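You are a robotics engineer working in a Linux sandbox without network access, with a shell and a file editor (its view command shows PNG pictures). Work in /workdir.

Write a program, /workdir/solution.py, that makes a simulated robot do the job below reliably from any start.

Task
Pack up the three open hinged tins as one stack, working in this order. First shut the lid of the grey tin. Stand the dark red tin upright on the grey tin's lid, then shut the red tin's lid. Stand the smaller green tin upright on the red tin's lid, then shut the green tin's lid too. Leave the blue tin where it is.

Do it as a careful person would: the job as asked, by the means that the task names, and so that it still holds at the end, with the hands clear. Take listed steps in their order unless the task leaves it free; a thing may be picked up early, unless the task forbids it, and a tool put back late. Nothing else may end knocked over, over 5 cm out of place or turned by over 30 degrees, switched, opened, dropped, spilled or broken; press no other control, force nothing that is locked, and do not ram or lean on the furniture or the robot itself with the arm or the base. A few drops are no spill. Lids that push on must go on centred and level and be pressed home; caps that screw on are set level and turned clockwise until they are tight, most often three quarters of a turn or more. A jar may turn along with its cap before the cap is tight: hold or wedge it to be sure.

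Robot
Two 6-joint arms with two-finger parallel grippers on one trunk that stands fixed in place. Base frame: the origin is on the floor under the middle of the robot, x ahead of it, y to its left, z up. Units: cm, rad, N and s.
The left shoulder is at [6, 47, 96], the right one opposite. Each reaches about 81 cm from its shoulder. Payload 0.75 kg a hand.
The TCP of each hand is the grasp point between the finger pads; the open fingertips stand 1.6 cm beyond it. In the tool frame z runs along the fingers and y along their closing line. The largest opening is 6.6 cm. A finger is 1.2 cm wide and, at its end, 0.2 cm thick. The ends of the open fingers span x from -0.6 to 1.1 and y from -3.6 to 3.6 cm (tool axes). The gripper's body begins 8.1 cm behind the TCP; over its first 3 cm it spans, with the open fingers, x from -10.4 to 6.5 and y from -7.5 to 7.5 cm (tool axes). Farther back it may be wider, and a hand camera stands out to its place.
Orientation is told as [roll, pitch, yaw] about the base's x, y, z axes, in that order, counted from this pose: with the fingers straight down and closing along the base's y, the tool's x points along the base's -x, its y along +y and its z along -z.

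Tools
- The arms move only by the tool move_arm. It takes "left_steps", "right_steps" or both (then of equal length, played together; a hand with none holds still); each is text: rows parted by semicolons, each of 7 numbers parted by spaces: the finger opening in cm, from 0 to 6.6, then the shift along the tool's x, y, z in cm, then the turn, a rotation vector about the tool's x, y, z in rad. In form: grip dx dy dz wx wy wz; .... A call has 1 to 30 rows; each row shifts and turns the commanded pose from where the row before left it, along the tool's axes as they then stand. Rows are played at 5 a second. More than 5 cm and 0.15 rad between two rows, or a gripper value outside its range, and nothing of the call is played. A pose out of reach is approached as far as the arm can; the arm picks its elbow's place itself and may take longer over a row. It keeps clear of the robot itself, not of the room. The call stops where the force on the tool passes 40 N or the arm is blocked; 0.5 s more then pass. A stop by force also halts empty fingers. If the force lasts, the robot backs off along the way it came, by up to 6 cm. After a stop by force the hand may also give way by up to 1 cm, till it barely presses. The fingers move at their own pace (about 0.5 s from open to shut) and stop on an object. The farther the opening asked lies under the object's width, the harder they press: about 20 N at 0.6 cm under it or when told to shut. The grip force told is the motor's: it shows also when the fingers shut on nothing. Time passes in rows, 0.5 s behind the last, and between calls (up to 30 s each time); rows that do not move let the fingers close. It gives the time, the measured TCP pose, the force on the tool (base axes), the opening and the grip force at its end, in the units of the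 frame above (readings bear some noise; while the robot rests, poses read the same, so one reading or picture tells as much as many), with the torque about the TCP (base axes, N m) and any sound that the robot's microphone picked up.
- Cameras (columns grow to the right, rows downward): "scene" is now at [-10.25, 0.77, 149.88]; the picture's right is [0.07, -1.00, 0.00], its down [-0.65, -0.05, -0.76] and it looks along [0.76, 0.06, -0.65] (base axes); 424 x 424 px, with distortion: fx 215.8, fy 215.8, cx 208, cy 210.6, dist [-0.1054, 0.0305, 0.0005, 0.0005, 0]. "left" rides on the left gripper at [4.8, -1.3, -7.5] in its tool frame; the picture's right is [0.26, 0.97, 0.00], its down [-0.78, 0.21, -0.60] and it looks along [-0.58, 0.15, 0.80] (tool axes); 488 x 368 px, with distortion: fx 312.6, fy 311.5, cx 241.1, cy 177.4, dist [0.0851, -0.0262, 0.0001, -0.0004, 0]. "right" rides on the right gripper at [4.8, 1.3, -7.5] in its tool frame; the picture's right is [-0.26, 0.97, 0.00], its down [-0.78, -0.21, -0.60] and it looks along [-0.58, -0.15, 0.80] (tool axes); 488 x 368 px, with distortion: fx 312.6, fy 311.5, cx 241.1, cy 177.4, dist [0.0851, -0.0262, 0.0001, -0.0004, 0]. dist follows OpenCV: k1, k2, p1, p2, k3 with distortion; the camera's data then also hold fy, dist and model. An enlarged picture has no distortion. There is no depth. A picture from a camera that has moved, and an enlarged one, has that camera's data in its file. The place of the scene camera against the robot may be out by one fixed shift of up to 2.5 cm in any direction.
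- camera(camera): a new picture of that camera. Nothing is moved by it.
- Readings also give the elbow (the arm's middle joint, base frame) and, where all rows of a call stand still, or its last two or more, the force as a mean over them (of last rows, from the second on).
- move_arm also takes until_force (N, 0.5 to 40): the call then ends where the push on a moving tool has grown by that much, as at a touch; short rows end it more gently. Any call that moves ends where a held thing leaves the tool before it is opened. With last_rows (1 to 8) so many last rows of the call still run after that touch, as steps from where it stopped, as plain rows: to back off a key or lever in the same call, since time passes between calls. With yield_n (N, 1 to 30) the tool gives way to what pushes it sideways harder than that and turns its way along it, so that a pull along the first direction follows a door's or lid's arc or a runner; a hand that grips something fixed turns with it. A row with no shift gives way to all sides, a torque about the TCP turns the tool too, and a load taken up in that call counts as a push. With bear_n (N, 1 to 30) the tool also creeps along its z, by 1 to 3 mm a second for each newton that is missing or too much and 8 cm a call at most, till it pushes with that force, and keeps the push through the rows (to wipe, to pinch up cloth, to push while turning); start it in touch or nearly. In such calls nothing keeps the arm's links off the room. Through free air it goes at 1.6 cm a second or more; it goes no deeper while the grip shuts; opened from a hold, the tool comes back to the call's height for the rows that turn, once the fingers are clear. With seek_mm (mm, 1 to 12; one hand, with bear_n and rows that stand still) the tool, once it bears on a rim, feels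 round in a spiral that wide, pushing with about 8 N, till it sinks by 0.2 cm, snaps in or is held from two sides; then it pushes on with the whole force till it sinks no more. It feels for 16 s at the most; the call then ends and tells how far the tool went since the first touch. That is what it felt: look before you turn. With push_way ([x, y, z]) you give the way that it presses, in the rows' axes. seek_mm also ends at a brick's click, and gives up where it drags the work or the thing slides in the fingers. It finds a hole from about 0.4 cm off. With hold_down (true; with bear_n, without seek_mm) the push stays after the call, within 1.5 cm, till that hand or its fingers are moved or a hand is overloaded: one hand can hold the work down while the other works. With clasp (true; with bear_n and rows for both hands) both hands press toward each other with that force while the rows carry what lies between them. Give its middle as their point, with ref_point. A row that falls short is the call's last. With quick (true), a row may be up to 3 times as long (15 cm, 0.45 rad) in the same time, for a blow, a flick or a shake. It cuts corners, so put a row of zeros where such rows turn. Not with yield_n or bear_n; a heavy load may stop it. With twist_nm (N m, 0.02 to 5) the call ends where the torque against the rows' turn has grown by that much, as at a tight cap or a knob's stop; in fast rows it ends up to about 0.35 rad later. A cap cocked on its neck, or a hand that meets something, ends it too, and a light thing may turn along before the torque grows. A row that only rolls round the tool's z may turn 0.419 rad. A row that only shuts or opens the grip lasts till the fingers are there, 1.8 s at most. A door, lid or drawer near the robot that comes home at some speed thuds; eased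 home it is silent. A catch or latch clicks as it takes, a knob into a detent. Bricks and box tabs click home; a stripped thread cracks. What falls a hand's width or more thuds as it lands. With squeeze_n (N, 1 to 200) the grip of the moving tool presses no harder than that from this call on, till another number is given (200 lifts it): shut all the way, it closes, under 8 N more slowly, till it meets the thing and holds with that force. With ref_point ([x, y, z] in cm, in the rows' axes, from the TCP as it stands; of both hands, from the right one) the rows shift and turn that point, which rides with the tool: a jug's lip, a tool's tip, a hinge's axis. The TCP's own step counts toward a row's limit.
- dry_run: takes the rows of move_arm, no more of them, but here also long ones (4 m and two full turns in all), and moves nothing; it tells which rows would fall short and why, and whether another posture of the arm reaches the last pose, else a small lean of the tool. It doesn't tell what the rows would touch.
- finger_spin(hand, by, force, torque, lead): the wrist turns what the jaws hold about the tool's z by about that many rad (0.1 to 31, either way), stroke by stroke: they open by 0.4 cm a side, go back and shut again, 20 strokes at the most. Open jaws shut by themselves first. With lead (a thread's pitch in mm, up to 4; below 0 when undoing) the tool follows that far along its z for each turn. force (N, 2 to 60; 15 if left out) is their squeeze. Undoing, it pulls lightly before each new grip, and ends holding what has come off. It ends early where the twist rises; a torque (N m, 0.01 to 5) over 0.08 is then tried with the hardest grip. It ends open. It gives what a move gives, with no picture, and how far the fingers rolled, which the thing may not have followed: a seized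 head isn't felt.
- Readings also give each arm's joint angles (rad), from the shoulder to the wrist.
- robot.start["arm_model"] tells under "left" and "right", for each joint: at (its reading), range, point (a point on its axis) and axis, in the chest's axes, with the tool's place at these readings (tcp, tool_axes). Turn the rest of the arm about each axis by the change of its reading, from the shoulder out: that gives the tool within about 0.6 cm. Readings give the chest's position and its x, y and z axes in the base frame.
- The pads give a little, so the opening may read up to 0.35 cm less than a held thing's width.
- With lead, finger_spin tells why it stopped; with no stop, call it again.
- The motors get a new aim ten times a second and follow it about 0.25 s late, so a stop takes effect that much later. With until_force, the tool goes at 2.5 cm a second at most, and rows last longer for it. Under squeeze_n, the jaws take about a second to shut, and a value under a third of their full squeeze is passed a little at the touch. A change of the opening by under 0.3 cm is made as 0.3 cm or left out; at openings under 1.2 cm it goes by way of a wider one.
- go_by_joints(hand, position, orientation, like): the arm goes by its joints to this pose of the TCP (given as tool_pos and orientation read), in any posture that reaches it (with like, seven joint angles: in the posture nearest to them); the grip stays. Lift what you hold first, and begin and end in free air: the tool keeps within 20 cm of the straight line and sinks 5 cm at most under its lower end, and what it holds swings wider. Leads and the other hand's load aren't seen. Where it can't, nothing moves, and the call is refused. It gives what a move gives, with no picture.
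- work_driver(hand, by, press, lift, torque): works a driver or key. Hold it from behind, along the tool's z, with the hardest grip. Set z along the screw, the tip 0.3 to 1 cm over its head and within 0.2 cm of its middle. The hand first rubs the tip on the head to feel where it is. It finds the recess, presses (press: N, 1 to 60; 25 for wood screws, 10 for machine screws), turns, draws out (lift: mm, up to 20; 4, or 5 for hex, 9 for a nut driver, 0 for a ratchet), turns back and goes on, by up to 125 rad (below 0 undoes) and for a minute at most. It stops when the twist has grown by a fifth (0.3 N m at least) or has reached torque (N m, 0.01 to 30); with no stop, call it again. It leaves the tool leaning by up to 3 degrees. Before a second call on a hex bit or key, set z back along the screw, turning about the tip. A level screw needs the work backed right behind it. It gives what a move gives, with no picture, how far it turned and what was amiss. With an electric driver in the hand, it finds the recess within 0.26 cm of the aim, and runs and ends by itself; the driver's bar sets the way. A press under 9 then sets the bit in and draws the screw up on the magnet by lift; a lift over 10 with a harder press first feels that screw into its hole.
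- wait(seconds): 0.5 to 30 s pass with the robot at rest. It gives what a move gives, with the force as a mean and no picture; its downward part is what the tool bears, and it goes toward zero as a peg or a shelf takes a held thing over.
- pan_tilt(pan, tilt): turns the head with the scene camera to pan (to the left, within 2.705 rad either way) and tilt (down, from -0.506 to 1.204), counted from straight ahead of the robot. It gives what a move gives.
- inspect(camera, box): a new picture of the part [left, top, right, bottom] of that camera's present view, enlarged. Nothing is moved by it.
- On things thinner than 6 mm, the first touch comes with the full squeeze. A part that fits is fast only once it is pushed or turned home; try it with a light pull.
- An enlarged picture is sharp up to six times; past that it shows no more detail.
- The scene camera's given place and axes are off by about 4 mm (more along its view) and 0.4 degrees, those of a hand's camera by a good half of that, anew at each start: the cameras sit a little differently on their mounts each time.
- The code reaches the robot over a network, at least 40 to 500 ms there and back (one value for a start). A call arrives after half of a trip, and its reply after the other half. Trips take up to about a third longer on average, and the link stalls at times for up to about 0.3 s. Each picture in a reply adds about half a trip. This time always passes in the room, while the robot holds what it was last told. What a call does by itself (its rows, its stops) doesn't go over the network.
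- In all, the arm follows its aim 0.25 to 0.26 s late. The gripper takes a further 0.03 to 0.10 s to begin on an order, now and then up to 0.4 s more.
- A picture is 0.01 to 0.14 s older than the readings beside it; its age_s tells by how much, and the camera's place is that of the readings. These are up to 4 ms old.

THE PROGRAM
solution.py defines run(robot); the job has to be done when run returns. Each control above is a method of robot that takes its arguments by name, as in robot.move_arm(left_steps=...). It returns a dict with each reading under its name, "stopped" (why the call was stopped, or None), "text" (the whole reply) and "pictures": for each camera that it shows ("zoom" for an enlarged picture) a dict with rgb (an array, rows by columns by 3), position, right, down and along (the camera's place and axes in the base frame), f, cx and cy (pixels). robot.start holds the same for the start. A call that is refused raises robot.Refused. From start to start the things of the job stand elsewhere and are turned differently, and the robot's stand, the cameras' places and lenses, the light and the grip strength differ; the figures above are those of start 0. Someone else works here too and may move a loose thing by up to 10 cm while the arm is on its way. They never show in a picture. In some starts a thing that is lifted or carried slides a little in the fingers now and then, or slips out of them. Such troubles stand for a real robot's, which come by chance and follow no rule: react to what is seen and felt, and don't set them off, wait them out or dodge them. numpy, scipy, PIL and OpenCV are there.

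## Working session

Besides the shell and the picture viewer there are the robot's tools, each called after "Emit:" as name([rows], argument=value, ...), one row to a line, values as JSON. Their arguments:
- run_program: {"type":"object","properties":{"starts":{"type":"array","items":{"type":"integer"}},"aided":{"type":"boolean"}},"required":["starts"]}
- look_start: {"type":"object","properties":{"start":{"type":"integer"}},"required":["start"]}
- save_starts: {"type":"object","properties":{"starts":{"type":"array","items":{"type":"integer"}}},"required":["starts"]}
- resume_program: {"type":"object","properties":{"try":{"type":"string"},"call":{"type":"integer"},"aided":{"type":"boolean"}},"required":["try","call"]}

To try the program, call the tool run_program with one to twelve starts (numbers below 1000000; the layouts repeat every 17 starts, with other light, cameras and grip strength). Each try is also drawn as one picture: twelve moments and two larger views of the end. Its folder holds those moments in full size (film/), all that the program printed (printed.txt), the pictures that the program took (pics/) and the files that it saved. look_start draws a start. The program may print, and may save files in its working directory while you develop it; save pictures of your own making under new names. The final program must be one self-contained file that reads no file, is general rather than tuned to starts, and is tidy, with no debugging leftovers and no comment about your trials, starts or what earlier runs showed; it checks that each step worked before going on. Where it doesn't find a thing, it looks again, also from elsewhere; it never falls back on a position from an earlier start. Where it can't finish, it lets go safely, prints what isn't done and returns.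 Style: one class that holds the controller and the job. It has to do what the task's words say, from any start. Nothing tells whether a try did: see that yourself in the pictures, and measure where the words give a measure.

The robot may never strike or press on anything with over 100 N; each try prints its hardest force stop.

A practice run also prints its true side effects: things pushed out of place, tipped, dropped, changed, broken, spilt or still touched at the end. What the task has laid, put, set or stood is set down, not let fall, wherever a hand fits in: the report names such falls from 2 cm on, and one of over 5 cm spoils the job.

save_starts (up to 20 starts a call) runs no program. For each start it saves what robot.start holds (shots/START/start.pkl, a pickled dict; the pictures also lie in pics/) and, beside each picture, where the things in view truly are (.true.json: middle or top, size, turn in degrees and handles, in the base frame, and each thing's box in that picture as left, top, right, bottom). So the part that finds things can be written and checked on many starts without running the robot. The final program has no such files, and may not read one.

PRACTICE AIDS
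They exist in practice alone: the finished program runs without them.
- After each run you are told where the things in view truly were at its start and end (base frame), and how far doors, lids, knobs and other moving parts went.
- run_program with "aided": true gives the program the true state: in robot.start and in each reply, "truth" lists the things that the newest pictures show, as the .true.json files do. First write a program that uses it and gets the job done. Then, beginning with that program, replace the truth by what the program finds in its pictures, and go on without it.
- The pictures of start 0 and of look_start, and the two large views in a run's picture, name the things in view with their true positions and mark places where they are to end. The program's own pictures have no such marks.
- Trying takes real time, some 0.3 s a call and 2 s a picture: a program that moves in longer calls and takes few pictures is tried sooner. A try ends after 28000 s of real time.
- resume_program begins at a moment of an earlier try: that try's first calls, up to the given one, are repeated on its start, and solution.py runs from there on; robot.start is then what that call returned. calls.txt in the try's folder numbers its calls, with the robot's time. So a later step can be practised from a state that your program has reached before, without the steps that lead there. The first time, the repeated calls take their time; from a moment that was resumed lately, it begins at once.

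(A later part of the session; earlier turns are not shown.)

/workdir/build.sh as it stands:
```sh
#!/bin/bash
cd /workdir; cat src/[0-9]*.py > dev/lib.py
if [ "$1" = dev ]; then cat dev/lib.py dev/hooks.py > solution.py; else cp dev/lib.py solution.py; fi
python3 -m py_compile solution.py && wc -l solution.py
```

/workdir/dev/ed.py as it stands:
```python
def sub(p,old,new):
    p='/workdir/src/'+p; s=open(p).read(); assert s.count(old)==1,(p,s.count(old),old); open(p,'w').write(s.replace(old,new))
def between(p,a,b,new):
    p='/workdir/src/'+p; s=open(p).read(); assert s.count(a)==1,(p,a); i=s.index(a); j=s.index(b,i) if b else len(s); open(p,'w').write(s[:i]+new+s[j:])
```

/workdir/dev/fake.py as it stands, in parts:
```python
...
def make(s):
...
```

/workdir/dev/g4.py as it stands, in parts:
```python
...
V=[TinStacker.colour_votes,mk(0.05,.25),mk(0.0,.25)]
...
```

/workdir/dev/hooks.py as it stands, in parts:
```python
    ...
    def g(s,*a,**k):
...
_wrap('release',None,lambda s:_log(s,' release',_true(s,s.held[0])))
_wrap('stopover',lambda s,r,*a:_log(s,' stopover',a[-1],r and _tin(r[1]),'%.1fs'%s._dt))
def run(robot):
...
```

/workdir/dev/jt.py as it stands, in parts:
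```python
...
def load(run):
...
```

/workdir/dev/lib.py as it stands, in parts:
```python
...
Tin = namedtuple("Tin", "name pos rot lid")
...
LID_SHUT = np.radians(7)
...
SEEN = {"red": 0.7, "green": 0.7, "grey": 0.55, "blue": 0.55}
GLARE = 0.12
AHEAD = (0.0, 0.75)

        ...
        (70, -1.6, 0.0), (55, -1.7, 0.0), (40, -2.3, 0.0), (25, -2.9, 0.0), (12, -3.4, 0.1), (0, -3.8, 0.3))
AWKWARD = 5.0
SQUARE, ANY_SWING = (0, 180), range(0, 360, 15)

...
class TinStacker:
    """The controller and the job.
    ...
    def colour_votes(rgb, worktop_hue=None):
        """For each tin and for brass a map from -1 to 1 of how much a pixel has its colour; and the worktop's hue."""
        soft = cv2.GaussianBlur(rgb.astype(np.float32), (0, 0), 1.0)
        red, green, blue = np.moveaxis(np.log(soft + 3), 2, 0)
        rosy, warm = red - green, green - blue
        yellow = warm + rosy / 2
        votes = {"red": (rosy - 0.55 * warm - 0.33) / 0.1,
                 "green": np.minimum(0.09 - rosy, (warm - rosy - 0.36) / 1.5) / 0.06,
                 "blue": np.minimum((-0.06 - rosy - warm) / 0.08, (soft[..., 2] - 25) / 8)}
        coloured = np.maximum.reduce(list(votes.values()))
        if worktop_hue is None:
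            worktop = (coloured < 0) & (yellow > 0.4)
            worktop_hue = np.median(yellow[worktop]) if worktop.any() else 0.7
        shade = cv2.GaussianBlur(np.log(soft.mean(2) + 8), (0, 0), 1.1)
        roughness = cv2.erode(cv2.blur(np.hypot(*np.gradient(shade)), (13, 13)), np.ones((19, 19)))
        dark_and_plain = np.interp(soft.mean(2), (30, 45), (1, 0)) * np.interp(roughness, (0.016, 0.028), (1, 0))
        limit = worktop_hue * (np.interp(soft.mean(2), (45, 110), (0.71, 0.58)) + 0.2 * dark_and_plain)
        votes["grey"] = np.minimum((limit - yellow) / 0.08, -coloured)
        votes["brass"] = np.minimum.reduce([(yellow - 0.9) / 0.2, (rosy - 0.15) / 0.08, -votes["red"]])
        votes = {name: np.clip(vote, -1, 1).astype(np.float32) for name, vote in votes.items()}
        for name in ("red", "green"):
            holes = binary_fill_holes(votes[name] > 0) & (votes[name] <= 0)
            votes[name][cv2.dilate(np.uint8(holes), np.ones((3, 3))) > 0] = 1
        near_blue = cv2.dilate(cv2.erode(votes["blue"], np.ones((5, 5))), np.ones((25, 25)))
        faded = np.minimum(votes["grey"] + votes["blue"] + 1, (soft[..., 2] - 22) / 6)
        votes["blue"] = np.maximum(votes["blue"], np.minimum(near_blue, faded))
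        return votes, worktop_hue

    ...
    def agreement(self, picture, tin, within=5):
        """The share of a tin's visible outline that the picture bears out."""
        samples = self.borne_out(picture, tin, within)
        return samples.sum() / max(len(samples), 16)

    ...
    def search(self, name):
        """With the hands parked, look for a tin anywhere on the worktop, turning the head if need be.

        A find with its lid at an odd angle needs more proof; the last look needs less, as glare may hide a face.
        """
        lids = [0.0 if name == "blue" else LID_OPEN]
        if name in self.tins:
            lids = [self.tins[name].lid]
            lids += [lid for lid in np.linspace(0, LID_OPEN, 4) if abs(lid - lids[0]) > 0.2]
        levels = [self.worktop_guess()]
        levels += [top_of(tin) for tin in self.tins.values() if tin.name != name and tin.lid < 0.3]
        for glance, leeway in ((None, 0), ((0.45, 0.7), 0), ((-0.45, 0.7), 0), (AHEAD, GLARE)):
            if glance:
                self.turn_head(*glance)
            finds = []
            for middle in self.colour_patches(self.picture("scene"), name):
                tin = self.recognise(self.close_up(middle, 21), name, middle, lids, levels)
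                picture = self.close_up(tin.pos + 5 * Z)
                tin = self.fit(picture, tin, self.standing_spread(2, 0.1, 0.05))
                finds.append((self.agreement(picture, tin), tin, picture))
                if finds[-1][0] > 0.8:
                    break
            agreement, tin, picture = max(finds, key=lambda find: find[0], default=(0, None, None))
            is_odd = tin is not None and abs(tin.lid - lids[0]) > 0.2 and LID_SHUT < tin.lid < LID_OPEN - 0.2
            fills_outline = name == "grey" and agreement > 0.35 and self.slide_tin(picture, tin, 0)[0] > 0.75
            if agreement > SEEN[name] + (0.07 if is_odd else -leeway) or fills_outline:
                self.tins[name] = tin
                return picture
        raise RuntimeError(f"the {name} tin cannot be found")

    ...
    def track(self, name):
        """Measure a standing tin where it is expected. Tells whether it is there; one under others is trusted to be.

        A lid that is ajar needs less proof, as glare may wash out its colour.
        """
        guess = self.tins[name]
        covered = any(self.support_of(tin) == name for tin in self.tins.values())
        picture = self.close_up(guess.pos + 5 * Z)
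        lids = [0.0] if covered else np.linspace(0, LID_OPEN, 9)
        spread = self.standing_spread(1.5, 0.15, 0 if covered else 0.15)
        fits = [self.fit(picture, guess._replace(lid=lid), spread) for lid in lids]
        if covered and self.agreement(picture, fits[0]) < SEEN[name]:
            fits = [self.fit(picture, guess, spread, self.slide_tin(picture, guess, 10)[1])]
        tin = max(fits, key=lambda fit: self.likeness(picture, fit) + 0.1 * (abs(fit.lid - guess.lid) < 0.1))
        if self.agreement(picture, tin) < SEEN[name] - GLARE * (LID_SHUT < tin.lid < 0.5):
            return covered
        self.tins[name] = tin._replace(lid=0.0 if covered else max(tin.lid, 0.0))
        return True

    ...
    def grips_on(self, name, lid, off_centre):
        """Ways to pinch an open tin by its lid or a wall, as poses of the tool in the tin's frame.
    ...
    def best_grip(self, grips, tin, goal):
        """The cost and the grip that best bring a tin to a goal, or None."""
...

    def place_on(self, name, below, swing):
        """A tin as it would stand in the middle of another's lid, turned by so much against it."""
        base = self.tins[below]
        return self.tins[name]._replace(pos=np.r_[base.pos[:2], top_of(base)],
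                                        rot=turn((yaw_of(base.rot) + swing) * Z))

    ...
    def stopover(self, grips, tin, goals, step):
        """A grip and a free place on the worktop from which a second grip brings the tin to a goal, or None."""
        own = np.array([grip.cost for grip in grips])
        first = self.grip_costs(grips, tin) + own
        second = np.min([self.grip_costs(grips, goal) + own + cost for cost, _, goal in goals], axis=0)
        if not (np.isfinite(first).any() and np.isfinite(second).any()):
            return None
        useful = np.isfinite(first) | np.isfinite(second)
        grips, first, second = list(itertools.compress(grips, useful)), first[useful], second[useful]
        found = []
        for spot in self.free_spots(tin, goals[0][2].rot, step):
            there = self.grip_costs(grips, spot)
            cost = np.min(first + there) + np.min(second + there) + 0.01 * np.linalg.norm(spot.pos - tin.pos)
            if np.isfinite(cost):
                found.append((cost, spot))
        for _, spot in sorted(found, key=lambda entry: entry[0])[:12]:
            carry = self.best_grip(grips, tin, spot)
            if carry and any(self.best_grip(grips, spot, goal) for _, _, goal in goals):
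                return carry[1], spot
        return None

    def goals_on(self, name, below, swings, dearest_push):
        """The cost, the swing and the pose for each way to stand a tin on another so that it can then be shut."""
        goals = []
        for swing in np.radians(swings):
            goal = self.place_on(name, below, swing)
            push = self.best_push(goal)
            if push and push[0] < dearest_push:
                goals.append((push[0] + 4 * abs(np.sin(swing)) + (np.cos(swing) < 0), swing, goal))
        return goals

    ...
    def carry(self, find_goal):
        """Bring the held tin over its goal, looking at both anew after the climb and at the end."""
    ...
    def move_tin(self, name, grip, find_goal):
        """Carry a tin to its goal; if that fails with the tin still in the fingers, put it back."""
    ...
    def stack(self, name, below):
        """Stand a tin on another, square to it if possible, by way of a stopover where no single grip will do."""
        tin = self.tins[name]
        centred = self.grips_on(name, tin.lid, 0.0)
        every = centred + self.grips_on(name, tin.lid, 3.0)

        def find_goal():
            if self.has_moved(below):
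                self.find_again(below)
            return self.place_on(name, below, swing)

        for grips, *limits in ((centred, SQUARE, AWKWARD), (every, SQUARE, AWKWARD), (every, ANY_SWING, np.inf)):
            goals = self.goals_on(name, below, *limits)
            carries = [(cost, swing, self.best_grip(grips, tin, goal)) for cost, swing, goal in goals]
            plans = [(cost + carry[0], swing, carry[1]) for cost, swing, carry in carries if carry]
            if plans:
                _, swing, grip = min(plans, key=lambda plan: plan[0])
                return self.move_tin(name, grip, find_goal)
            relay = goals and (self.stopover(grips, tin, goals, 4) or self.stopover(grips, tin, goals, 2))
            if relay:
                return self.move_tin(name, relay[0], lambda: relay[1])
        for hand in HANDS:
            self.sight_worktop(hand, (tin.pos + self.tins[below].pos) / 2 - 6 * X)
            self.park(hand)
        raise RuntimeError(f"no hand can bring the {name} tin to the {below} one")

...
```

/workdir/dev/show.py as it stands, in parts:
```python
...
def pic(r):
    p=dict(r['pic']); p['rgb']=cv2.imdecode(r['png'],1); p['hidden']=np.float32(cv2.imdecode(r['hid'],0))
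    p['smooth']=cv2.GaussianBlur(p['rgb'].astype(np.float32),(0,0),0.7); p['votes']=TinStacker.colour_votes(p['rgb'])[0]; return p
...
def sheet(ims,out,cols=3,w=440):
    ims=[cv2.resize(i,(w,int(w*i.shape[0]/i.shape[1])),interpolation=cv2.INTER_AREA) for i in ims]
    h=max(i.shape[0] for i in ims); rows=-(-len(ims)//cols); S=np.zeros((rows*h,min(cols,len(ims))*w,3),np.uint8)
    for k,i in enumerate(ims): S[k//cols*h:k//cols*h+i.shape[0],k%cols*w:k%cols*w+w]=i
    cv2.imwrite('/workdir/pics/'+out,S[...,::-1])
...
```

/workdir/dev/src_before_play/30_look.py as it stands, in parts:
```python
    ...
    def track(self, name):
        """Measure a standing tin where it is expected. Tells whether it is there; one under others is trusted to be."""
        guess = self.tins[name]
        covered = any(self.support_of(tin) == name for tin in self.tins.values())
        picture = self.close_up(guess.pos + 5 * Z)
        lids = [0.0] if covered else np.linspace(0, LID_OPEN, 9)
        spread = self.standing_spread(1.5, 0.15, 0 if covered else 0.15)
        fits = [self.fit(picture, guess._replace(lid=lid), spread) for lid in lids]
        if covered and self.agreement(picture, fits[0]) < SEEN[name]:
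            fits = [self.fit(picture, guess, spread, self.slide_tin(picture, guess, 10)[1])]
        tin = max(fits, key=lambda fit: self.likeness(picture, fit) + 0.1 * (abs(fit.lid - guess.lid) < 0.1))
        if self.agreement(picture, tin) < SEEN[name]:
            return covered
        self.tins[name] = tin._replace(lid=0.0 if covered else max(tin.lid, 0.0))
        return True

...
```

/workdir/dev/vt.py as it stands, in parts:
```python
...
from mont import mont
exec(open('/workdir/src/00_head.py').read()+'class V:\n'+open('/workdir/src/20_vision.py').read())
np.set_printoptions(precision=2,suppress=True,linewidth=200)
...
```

```bash
cd /workdir/dev; cat > costs.py <<'EOF'
from fake import *
def one(s):
    c=make(s); c.tins['grey']=c.tins['grey']._replace(lid=0.); c.tins['red']=c.place_on('red','grey',0)._replace(lid=0.)
    tin=c.tins['green']; grips=c.grips_on('green',tin.lid,0.); goals=c.goals_on('green','red',SQUARE,AWKWARD)
    d=[(round(cost+b[0],2),'lid' if b[1].opening==6 else 'wall') for cost,_,g in goals for b in [c.best_grip(grips,tin,g)] if b]
    lid=[g for g in grips if g.opening==6]; o=[]
    for gs in (grips,lid):
        r=c.stopover(gs,tin,goals,4)
        if r:
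            a=c.best_grip(gs,tin,r[1]); b=min([(cost+b[0],b[1].opening) for cost,_,g in goals for b in [c.best_grip(gs,r[1],g)] if b]); o.append((round(a[0],2),a[1].opening,round(b[0],2),b[1]))
        else: o.append(None)
    return f'{s} direct {d} push {[round(g[0],2) for g in goals]} relay {o}'.replace('np.float64','')
from multiprocessing import Pool
print(*Pool(2).map(one,range(17),1),sep='\n')
EOF
python3 costs.py
```

```text
0 direct [] push [(0.71)] relay [((0.35), 6.0, (1.48), 6.0), ((0.35), 6.0, (1.48), 6.0)]
1 direct [] push [(0.83)] relay [((0.23), 6.0, (2.29), 6.0), ((0.23), 6.0, (2.29), 6.0)]
2 direct [((2.15), 'wall')] push [(0.71)] relay [((0.3), 4.4, (1.08), 6.0), None]
3 direct [] push [(0.76)] relay [((0.48), 4.4, (2.03), 6.0), ((1.07), 6.0, (2.14), 6.0)]
4 direct [] push [(0.79)] relay [((0.05), 6.0, (1.52), 6.0), ((0.05), 6.0, (1.52), 6.0)]
5 direct [] push [(0.74)] relay [((0.31), 4.4, (1.13), 6.0), None]
6 direct [] push [(0.78)] relay [((0.08), 6.0, (1.68), 6.0), ((0.08), 6.0, (1.68), 6.0)]
7 direct [] push [(0.68)] relay [((0.05), 6.0, (1.14), 6.0), ((0.05), 6.0, (1.14), 6.0)]
8 direct [] push [(0.73)] relay [((1.79), 4.4, (1.36), 6.0), None]
9 direct [((1.89), 'lid')] push [(0.86)] relay [((0.0), 6.0, (1.29), 6.0), ((0.0), 6.0, (1.29), 6.0)]
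10 direct [((1.89), 'lid')] push [(0.72)] relay [((0.01), 6.0, (1.12), 6.0), ((0.01), 6.0, (1.12), 6.0)]
11 direct [] push [(0.83)] relay [((0.31), 4.4, (2.01), 6.0), None]
12 direct [((1.37), 'lid')] push [(0.82)] relay [((0.01), 6.0, (1.44), 6.0), ((0.01), 6.0, (1.44), 6.0)]
13 direct [((1.18), 'lid')] push [(0.72)] relay [((0.08), 6.0, (1.14), 6.0), ((0.08), 6.0, (1.14), 6.0)]
14 direct [] push [(1.34)] relay [((0.2), 6.0, (2.39), 6.0), ((0.2), 6.0, (2.39), 6.0)]
15 direct [((1.55), 'lid')] push [(0.79)] relay [((0.0), 6.0, (1.55), 6.0), ((0.0), 6.0, (1.55), 6.0)]
16 direct [] push [(0.85)] relay [None, None]
```

```bash
cd /workdir/dev; cat > g5.py <<'EOF'
from g4 import *
ims=[]
for run,i in (('032_start757000',79),('034_start88810',74),('036_start223280',71),('036_start122079',88),('034_start122079',68),('036_start756877',97)):
    r=load(run)[i]; p=pic(r); v=V[1](p['rgb'])[0]['green']; ch=np.uint8((v>0)!=(p['votes']['green']>0)); im=p['rgb'].copy()
    cv2.drawContours(im,cv2.findContours(ch,cv2.RETR_LIST,cv2.CHAIN_APPROX_NONE)[0],-1,(255,0,255),1); ims.append(im)
    l=np.log(p['smooth']+3); m=ch>0; n,lab,st,_=cv2.connectedComponentsWithStats(ch); patch=np.uint8(lab==1+np.argmax(st[1:,4]))
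    print(run,i,p['smooth'][m].mean(0),np.percentile((l[...,0]-l[...,1])[m],[5,50,95]),np.percentile((2*l[...,1]-l[...,2]-l[...,0])[m],[5,50,95]),np.mean(p['votes']['green'][cv2.dilate(patch,np.ones((5,5)))>patch]>0))
sheet(ims,'s.png',3,400)
EOF
python3 g5.py
```

```text
032_start757000 79 [104.72 128.67 137.92] [-0.23 -0.22 -0.13] [0.08 0.14 0.16] 0.29772727272727273
034_start88810 74 [106.47 126.63 132.68] [-0.29 -0.26  0.34] [0.1  0.14 0.64] 0.40825035561877665
036_start223280 71 [210.92 206.29 175.21] [-0.01  0.03  0.04] [0.08 0.12 0.28] 0.6809651474530831
036_start122079 88 [200.23 192.5  156.59] [0.01 0.04 0.05] [0.11 0.14 0.29] 0.6895017793594306
034_start122079 68 [106.62 122.52 123.73] [-0.17 -0.15 -0.07] [0.07 0.11 0.28] 0.6895161290322581
036_start756877 97 [168.95 162.84 114.92] [0.02 0.04 0.05] [0.26 0.3  0.35] 0.9272959183673469
```

View /workdir/pics/s.png

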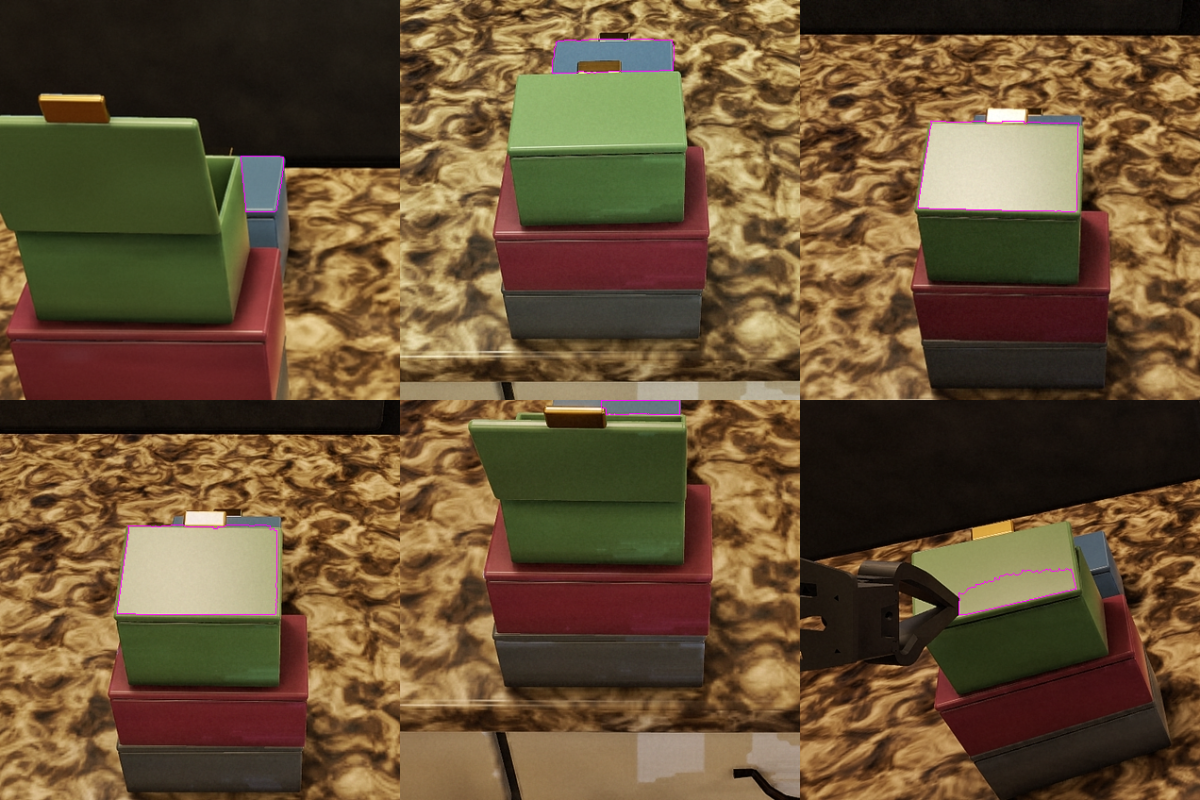

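```bash
cd /workdir/dev; cp lib.py lib_old.py; python3 - <<'EOF'
from ed import *
sub('20_vision.py','''        for name in ("red", "green"):
''','''        pale = np.uint8((soft.mean(2) > 110) & (rosy < 0.1) & (warm - rosy > 0.03) & (coloured <= 0))
        count, patches = cv2.connectedComponents(cv2.morphologyEx(pale, cv2.MORPH_OPEN, np.ones((11, 11))))
        for glare in (np.uint8(patches == label) for label in range(1, count)):
            if np.mean(votes["green"][cv2.dilate(glare, np.ones((7, 7))) > glare] > 0) > 0.4:
                votes["green"][cv2.dilate(glare, np.ones((3, 3))) > 0] = 1
        for name in ("red", "green"):
''')
sub('20_vision.py','''        """For each tin and for brass a map from -1 to 1 of how much a pixel has its colour; and the worktop's hue."""
''','''        """For each tin and for brass a map from -1 to 1 of how much a pixel has its colour; and the worktop's hue.

        Glare and contents count as the colour that surrounds them.
        """
''')
sub('40_plan.py','''        """A grip and a free place on the worktop from which a second grip brings the tin to a goal, or None."""
''','''        """The cost, a grip and a free place from which a second grip brings the tin to a goal, or None."""
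''')
sub('40_plan.py','''        for _, spot in sorted(found, key=lambda entry: entry[0])[:12]:
''','''        for cost, spot in sorted(found, key=lambda entry: entry[0])[:12]:
''')
sub('40_plan.py','''                return carry[1], spot
''','''                return cost + STOPOVER, carry[1], spot
''')
sub('00_head.py','''AWKWARD = 5.0
''','''# What a plan costs besides the strain on the arm.
AWKWARD, STOPOVER = 5.0, 0.5
''')
sub('50_job.py','''        """Stand a tin on another, square to it if possible, by way of a stopover where no single grip will do."""
''','''        """Stand a tin on another, square to it if possible, by way of a stopover where no single grip does well."""
''')
sub('50_job.py','''            if plans:
                _, swing, grip = min(plans, key=lambda plan: plan[0])
                return self.move_tin(name, grip, find_goal)
            relay = goals and (self.stopover(grips, tin, goals, 4) or self.stopover(grips, tin, goals, 2))
            if relay:
                return self.move_tin(name, relay[0], lambda: relay[1])
''','''            cost, swing, grip = min(plans, key=lambda plan: plan[0], default=(np.inf, None, None))
            relay = goals and self.stopover(grips, tin, goals, 4)
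            if goals and not relay and not grip:
                relay = self.stopover(grips, tin, goals, 2)
            if relay and relay[0] < cost:
                return self.move_tin(name, relay[1], lambda: relay[2])
            if grip:
                return self.move_tin(name, grip, find_goal)
''')
EOF
sed -i "s/r and _tin(r\[1\])/r and (round(r[0],2),_tin(r[2]))/" hooks.py; cd ..; ./build.sh dev; cd dev; python3 fake.py | cut -c1-220
cat > g6.py <<'EOF'
import glob,lib_old
from show import *
np.set_printoptions(precision=2,suppress=True,linewidth=200)
def one(run):
    out=[]; c=TinStacker.__new__(TinStacker); rec=load(run)
    for i,r in enumerate(rec):
        if r['camera']!='scene': continue
        p=pic(r); old=lib_old.TinStacker.colour_votes(p['rgb'])[0]; ch=int(((old['green']>0)!=(p['votes']['green']>0)).sum())
        if not ch: continue
        o=''
        if r.get('tag')=='track' and r['fit'][0]=='green':
            c.tins={n:Tin(*t) for n,t in r['tins'].items()}; c.tins['green']=c.tins['green']._replace(lid=0.); c.worktop=r['worktop']; c.close_up=lambda *a:p
            o=(c.track('green'),round(float(np.degrees(c.tins['green'].lid)),1),round(float(c.agreement(p,c.tins['green'])),2))
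        out.append((run,i,r.get('tag'),ch,o))
    return out
if __name__=='__main__':
    from multiprocessing import Pool
    runs=[d.split('/')[-2] for d in sorted(glob.glob('/workdir/runs/03[2-6]_*/rec.pkl'))]
    res=sum(Pool(2).map(one,runs,1),[]); seen={}
    for r in res: seen.setdefault(r[0],[]).append(r)
    for k,v in seen.items(): print(k,len(v),max(r[3] for r in v),[(r[1],r[4]) for r in v if r[4]][:4])
EOF
python3 g6.py
```

```text
1387 solution.py
0 l55h15/0.8 [red l lid x0 tilt27 camdn s0.0/0.0 ->(41,10,90)] l55h-15/0.7 [green r lid x0 tilt43 camdn s0.0/0.3 ->(38,-18,120)] [green r lid x0 tilt71 camup s0.0/0.4 ->(41,10,90)] l55h-15/0.7 4s
1 l40h-30/0.9 [red l lid x0 tilt43 camup s0.0/0.0 ->(53,12,90)] l55h-15/0.8 [green r lid x0 tilt52 camdn s0.0/0.0 ->(50,-10,90)] [green l lid x0 tilt71 camdn s0.4/0.0 ->(53,12,90)] l55h-30/0.8 3s
2 r70h15/0.8 [red l lid x0 tilt27 camdn s0.0/0.0 ->(34,5,90)] l55h-15/0.7 [green r wall x0 tilt0 camup s0.0/0.0 ->(38,-18,30)] [green r lid x0 tilt52 camdn s0.0/0.1 ->(34,5,90)] l70h-15/0.7 4s
3 l55h15/0.9 [red l lid x0 tilt35 camup s0.0/0.0 ->(48,10,90)] l55h-15/0.7 [green r wall x0 tilt40 camdn s0.2/0.0 ->(46,-14,90)] [green l lid x0 tilt62 camdn s0.7/0.0 ->(48,10,90)] l70h-15/0.8 2s
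4 l40h-30/0.9 [red l lid x0 tilt43 camup s0.0/0.0 ->(46,5,90)] l55h-15/0.8 [green r lid x0 tilt27 camdn s0.0/0.0 ->(46,-18,120)] [green r lid x0 tilt71 camup s0.0/0.3 ->(46,5,90)] l70h-15/0.8 2s
5 r70h15/0.8 [red l lid x0 tilt35 camdn s0.0/0.0 ->(38,5,90)] l55h-15/0.7 [green r wall x0 tilt10 camdn s0.0/0.0 ->(38,-18,90)] [green r lid x0 tilt62 camup s0.0/0.1 ->(38,5,90)] l70h-15/0.7 3s
6 l70h15/0.9 [red l lid x0 tilt35 camup s0.0/0.0 ->(49,10,90)] l55h-15/0.7 [green r lid x0 tilt27 camdn s0.0/0.0 ->(46,-10,90)] [green l lid x0 tilt62 camdn s0.4/0.0 ->(49,10,90)] l70h-15/0.8 2s
7 l55h15/0.8 [red l lid x0 tilt35 camup s0.0/0.0 ->(53,17,90)] l40h-15/0.8 [green r lid x0 tilt27 camup s0.0/0.0 ->(38,-2,150)] [green l lid x0 tilt62 camdn s0.2/0.0 ->(53,17,90)] l55h-15/0.7 4s
8 l40h-30/0.9 [red l lid x0 tilt35 camup s0.0/0.0 ->(53,15,90)] l55h0/0.8 [green r wall x1 tilt50 camdn s0.5/0.8 ->(50,-6,90)] [green l lid x0 tilt62 camdn s0.2/0.0 ->(53,15,90)] l55h-15/0.7 2s
9 r40h15/0.8 [red r lid x-1 tilt62 camdn s0.3/0.0 ->(53,-10,90)] r55h15/0.7 [green r lid x0 tilt18 camup s0.0/0.0 ->(46,-30,90)] [green r lid x0 tilt62 camup s0.0/0.1 ->(53,-10,90)] r70h15/0.9 2s
10 r70h15/0.8 [red l lid x0 tilt27 camdn s0.0/0.0 ->(35,5,90)] l55h-15/0.7 [green r lid x0 tilt21 camdn s0.0/0.0 ->(42,-22,90)] [green r lid x0 tilt62 camup s0.0/0.3 ->(35,5,90)] l70h-15/0.7 3s
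11 l70h0/1.0 [red l lid x0 tilt43 camup s0.0/0.1 ->(50,5,90)] l55h-15/0.8 [green r wall x0 tilt10 camdn s0.0/0.0 ->(46,-22,-0)] [green r lid x0 tilt71 camdn s0.0/0.6 ->(50,5,90)] l70h-15/0.8 2s
12 l40h-30/0.9 [red l lid x0 tilt43 camup s0.0/0.0 ->(53,12,90)] l55h-15/0.8 [green l lid x0 tilt52 camup s0.3/0.2 ->(53,12,90)] l55h-30/0.8 2s
13 l55h15/0.8 [red l lid x0 tilt35 camup s0.0/0.0 ->(53,16,90)] l55h0/0.8 [green l lid x0 tilt52 camup s0.3/0.1 ->(53,16,90)] l55h-15/0.7 2s
14 r70h15/0.9 [red l lid x1 tilt62 camup s0.0/0.2 ->(53,0,90)] l70h-15/1.1 [green r lid x0 tilt43 camdn s0.1/0.0 ->(58,-22,90)] [green r lid x0 tilt71 camup s0.0/0.5 ->(53,0,90)] r70h30/1.3 2s
15 l40h-30/0.9 [red l lid x0 tilt43 camup s0.0/0.0 ->(47,5,90)] l55h-15/0.8 [green r lid x0 tilt71 camup s0.0/0.3 ->(47,5,90)] l70h-15/0.8 2s
16 l40h-30/0.9 [red l lid x0 tilt43 camup s0.0/0.1 ->(53,10,90)] l55h-15/0.7 [green r lid x0 tilt35 camdn s0.0/0.0 ->(48,-10,90)] [green l lid x0 tilt71 camdn s0.3/0.0 ->(53,10,90)] l70h-15/0.8 5s
035_start122079 64 27576 [(106, (True, 14.1, 1.0)), (124, (True, 13.8, 1.0)), (142, (True, 13.9, 1.0)), (160, (True, 13.8, 1.0))]
036_start122079 12 30712 [(88, (True, 17.4, 1.0)), (95, (True, 17.1, 1.0))]
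036_start223280 21 30094 [(71, (True, 17.1, 1.0)), (87, (True, 17.0, 1.0)), (94, (True, 16.8, 1.0))]
036_start756877 1 3549 []
```

```bash
cd /workdir/dev; python3 - <<'EOF'
from ed import *
sub('30_look.py','''        """Measure a standing tin where it is expected. Tells whether it is there; one under others is trusted to be.

        A lid that is ajar needs less proof, as glare may wash out its colour.
        """
''','''        """Measure a standing tin where it is expected. Tells whether it is there; one under others is trusted to be."""
''')
sub('30_look.py',' - GLARE * (LID_SHUT < tin.lid < 0.5):',':')
sub('30_look.py','(AHEAD, GLARE)):','(AHEAD, 0.12)):')
sub('00_head.py','GLARE = 0.12\n','')
sub('40_plan.py','''    def place_on(self, name, below, swing):
''','''    def best_plan(self, grips, tin, goals):
        """The cost, the swing and the grip that best bring a tin to one of the goals; the cost is inf if none does."""
        carries = [(cost, swing, self.best_grip(grips, tin, goal)) for cost, swing, goal in goals]
        plans = [(cost + carry[0], swing, carry[1]) for cost, swing, carry in carries if carry]
        return min(plans, key=lambda plan: plan[0], default=(np.inf, None, None))

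    def place_on(self, name, below, swing):
''')
between('40_plan.py','        for cost, spot in sorted(found','    def goals_on','''        for _, spot in sorted(found, key=lambda entry: entry[0])[:12]:
            carry = self.best_grip(grips, tin, spot)
            cost = carry[0] + STOPOVER + self.best_plan(grips, spot, goals)[0] if carry else np.inf
            if np.isfinite(cost):
                return cost, carry[1], spot
        return None

''')
between('50_job.py','            carries = [(cost, swing','            relay = goals and','''            cost, swing, grip = self.best_plan(grips, tin, goals)
''')
EOF
cd ..; ./build.sh dev; awk 'length>120' dev/lib.py; sed -n '/def stack(/,/# ----- the job/p' dev/lib.py; cd dev; python3 fake.py | cut -c1-220 | sed -n '3p;10,11p'; time python3 fake4.py 8
```

```text
1388 solution.py
    def stack(self, name, below):
        """Stand a tin on another, square to it if possible, by way of a stopover where no single grip does well."""
        tin = self.tins[name]
        centred = self.grips_on(name, tin.lid, 0.0)
        every = centred + self.grips_on(name, tin.lid, 3.0)

        def find_goal():
            if self.has_moved(below):
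                self.find_again(below)
            return self.place_on(name, below, swing)

        for grips, *limits in ((centred, SQUARE, AWKWARD), (every, SQUARE, AWKWARD), (every, ANY_SWING, np.inf)):
            goals = self.goals_on(name, below, *limits)
            cost, swing, grip = self.best_plan(grips, tin, goals)
            relay = goals and self.stopover(grips, tin, goals, 4)
            if goals and not relay and not grip:
                relay = self.stopover(grips, tin, goals, 2)
            if relay and relay[0] < cost:
                return self.move_tin(name, relay[1], lambda: relay[2])
            if grip:
                return self.move_tin(name, grip, find_goal)
        for hand in HANDS:
            self.sight_worktop(hand, (tin.pos + self.tins[below].pos) / 2 - 6 * X)
            self.park(hand)
        raise RuntimeError(f"no hand can bring the {name} tin to the {below} one")

    # ----- the job -----
2 r70h15/0.8 [red l lid x0 tilt27 camdn s0.0/0.0 ->(34,5,90)] l55h-15/0.7 [green r wall x0 tilt0 camup s0.0/0.0 ->(38,-18,30)] [green r lid x0 tilt52 camdn s0.0/0.1 ->(34,5,90)] l70h-15/0.7 3s
9 r40h15/0.8 [red r lid x-1 tilt62 camdn s0.3/0.0 ->(53,-10,90)] r55h15/0.7 [green r lid x0 tilt18 camup s0.0/0.0 ->(46,-30,90)] [green r lid x0 tilt62 camup s0.0/0.1 ->(53,-10,90)] r70h15/0.9 2s
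10 r70h15/0.8 [red l lid x0 tilt27 camdn s0.0/0.0 ->(35,5,90)] l55h-15/0.7 [green r lid x0 tilt21 camdn s0.0/0.0 ->(42,-22,90)] [green r lid x0 tilt62 camup s0.0/0.3 ->(35,5,90)] l70h-15/0.7 3s
136 unfinished 0 with setbacks 2
(2, 0, False, 1.87, 2, np.float64(0.7), '')
(2, 7, False, 0.77, 3, np.float64(1.7), '')
(3, 5, False, 0.78, 5, np.float64(0.6), ' !there is no way to carry the green tin')
(9, 4, False, 0.77, 3, np.float64(2.4), '')
(9, 6, False, 0.82, 5, np.float64(0.5), ' !there is no way to carry the red tin')
(10, 3, False, 0.77, 3, np.float64(1.7), '')
(11, 1, False, 0.91, 4, np.float64(2.3), '')
(14, 2, False, 0.82, 3, np.float64(1.8), '')
(15, 1, False, 0.86, 2, np.float64(1.6), '')
(16, 3, False, 0.77, 3, np.float64(1.7), '')
real	3m54.344s
user	7m37.275s
sys	0m0.200s
```

```bash
cd /workdir; ./build.sh dev; python3 - <<'EOF'
import random,glob,re
used={int(re.search(r'start(\d+)',d)[1]) for d in glob.glob('runs/*start*')}|{167564,805123,769514,346296,540701,181659,804011,55782,91895,670903,596116,453908}
random.seed(37); out=[]
for l in [2,2,9,9,10,10,0,1,3,4,8,14]:
    while True:
        n=random.randrange(1000,999999)
        if n%17==l and n not in used: out.append(n); used.add(n); break
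print(out)
EOF
```

```text
1388 solution.py
[460005, 740437, 858322, 421830, 942082, 570989, 847739, 892229, 603163, 39801, 262505, 614904]
```

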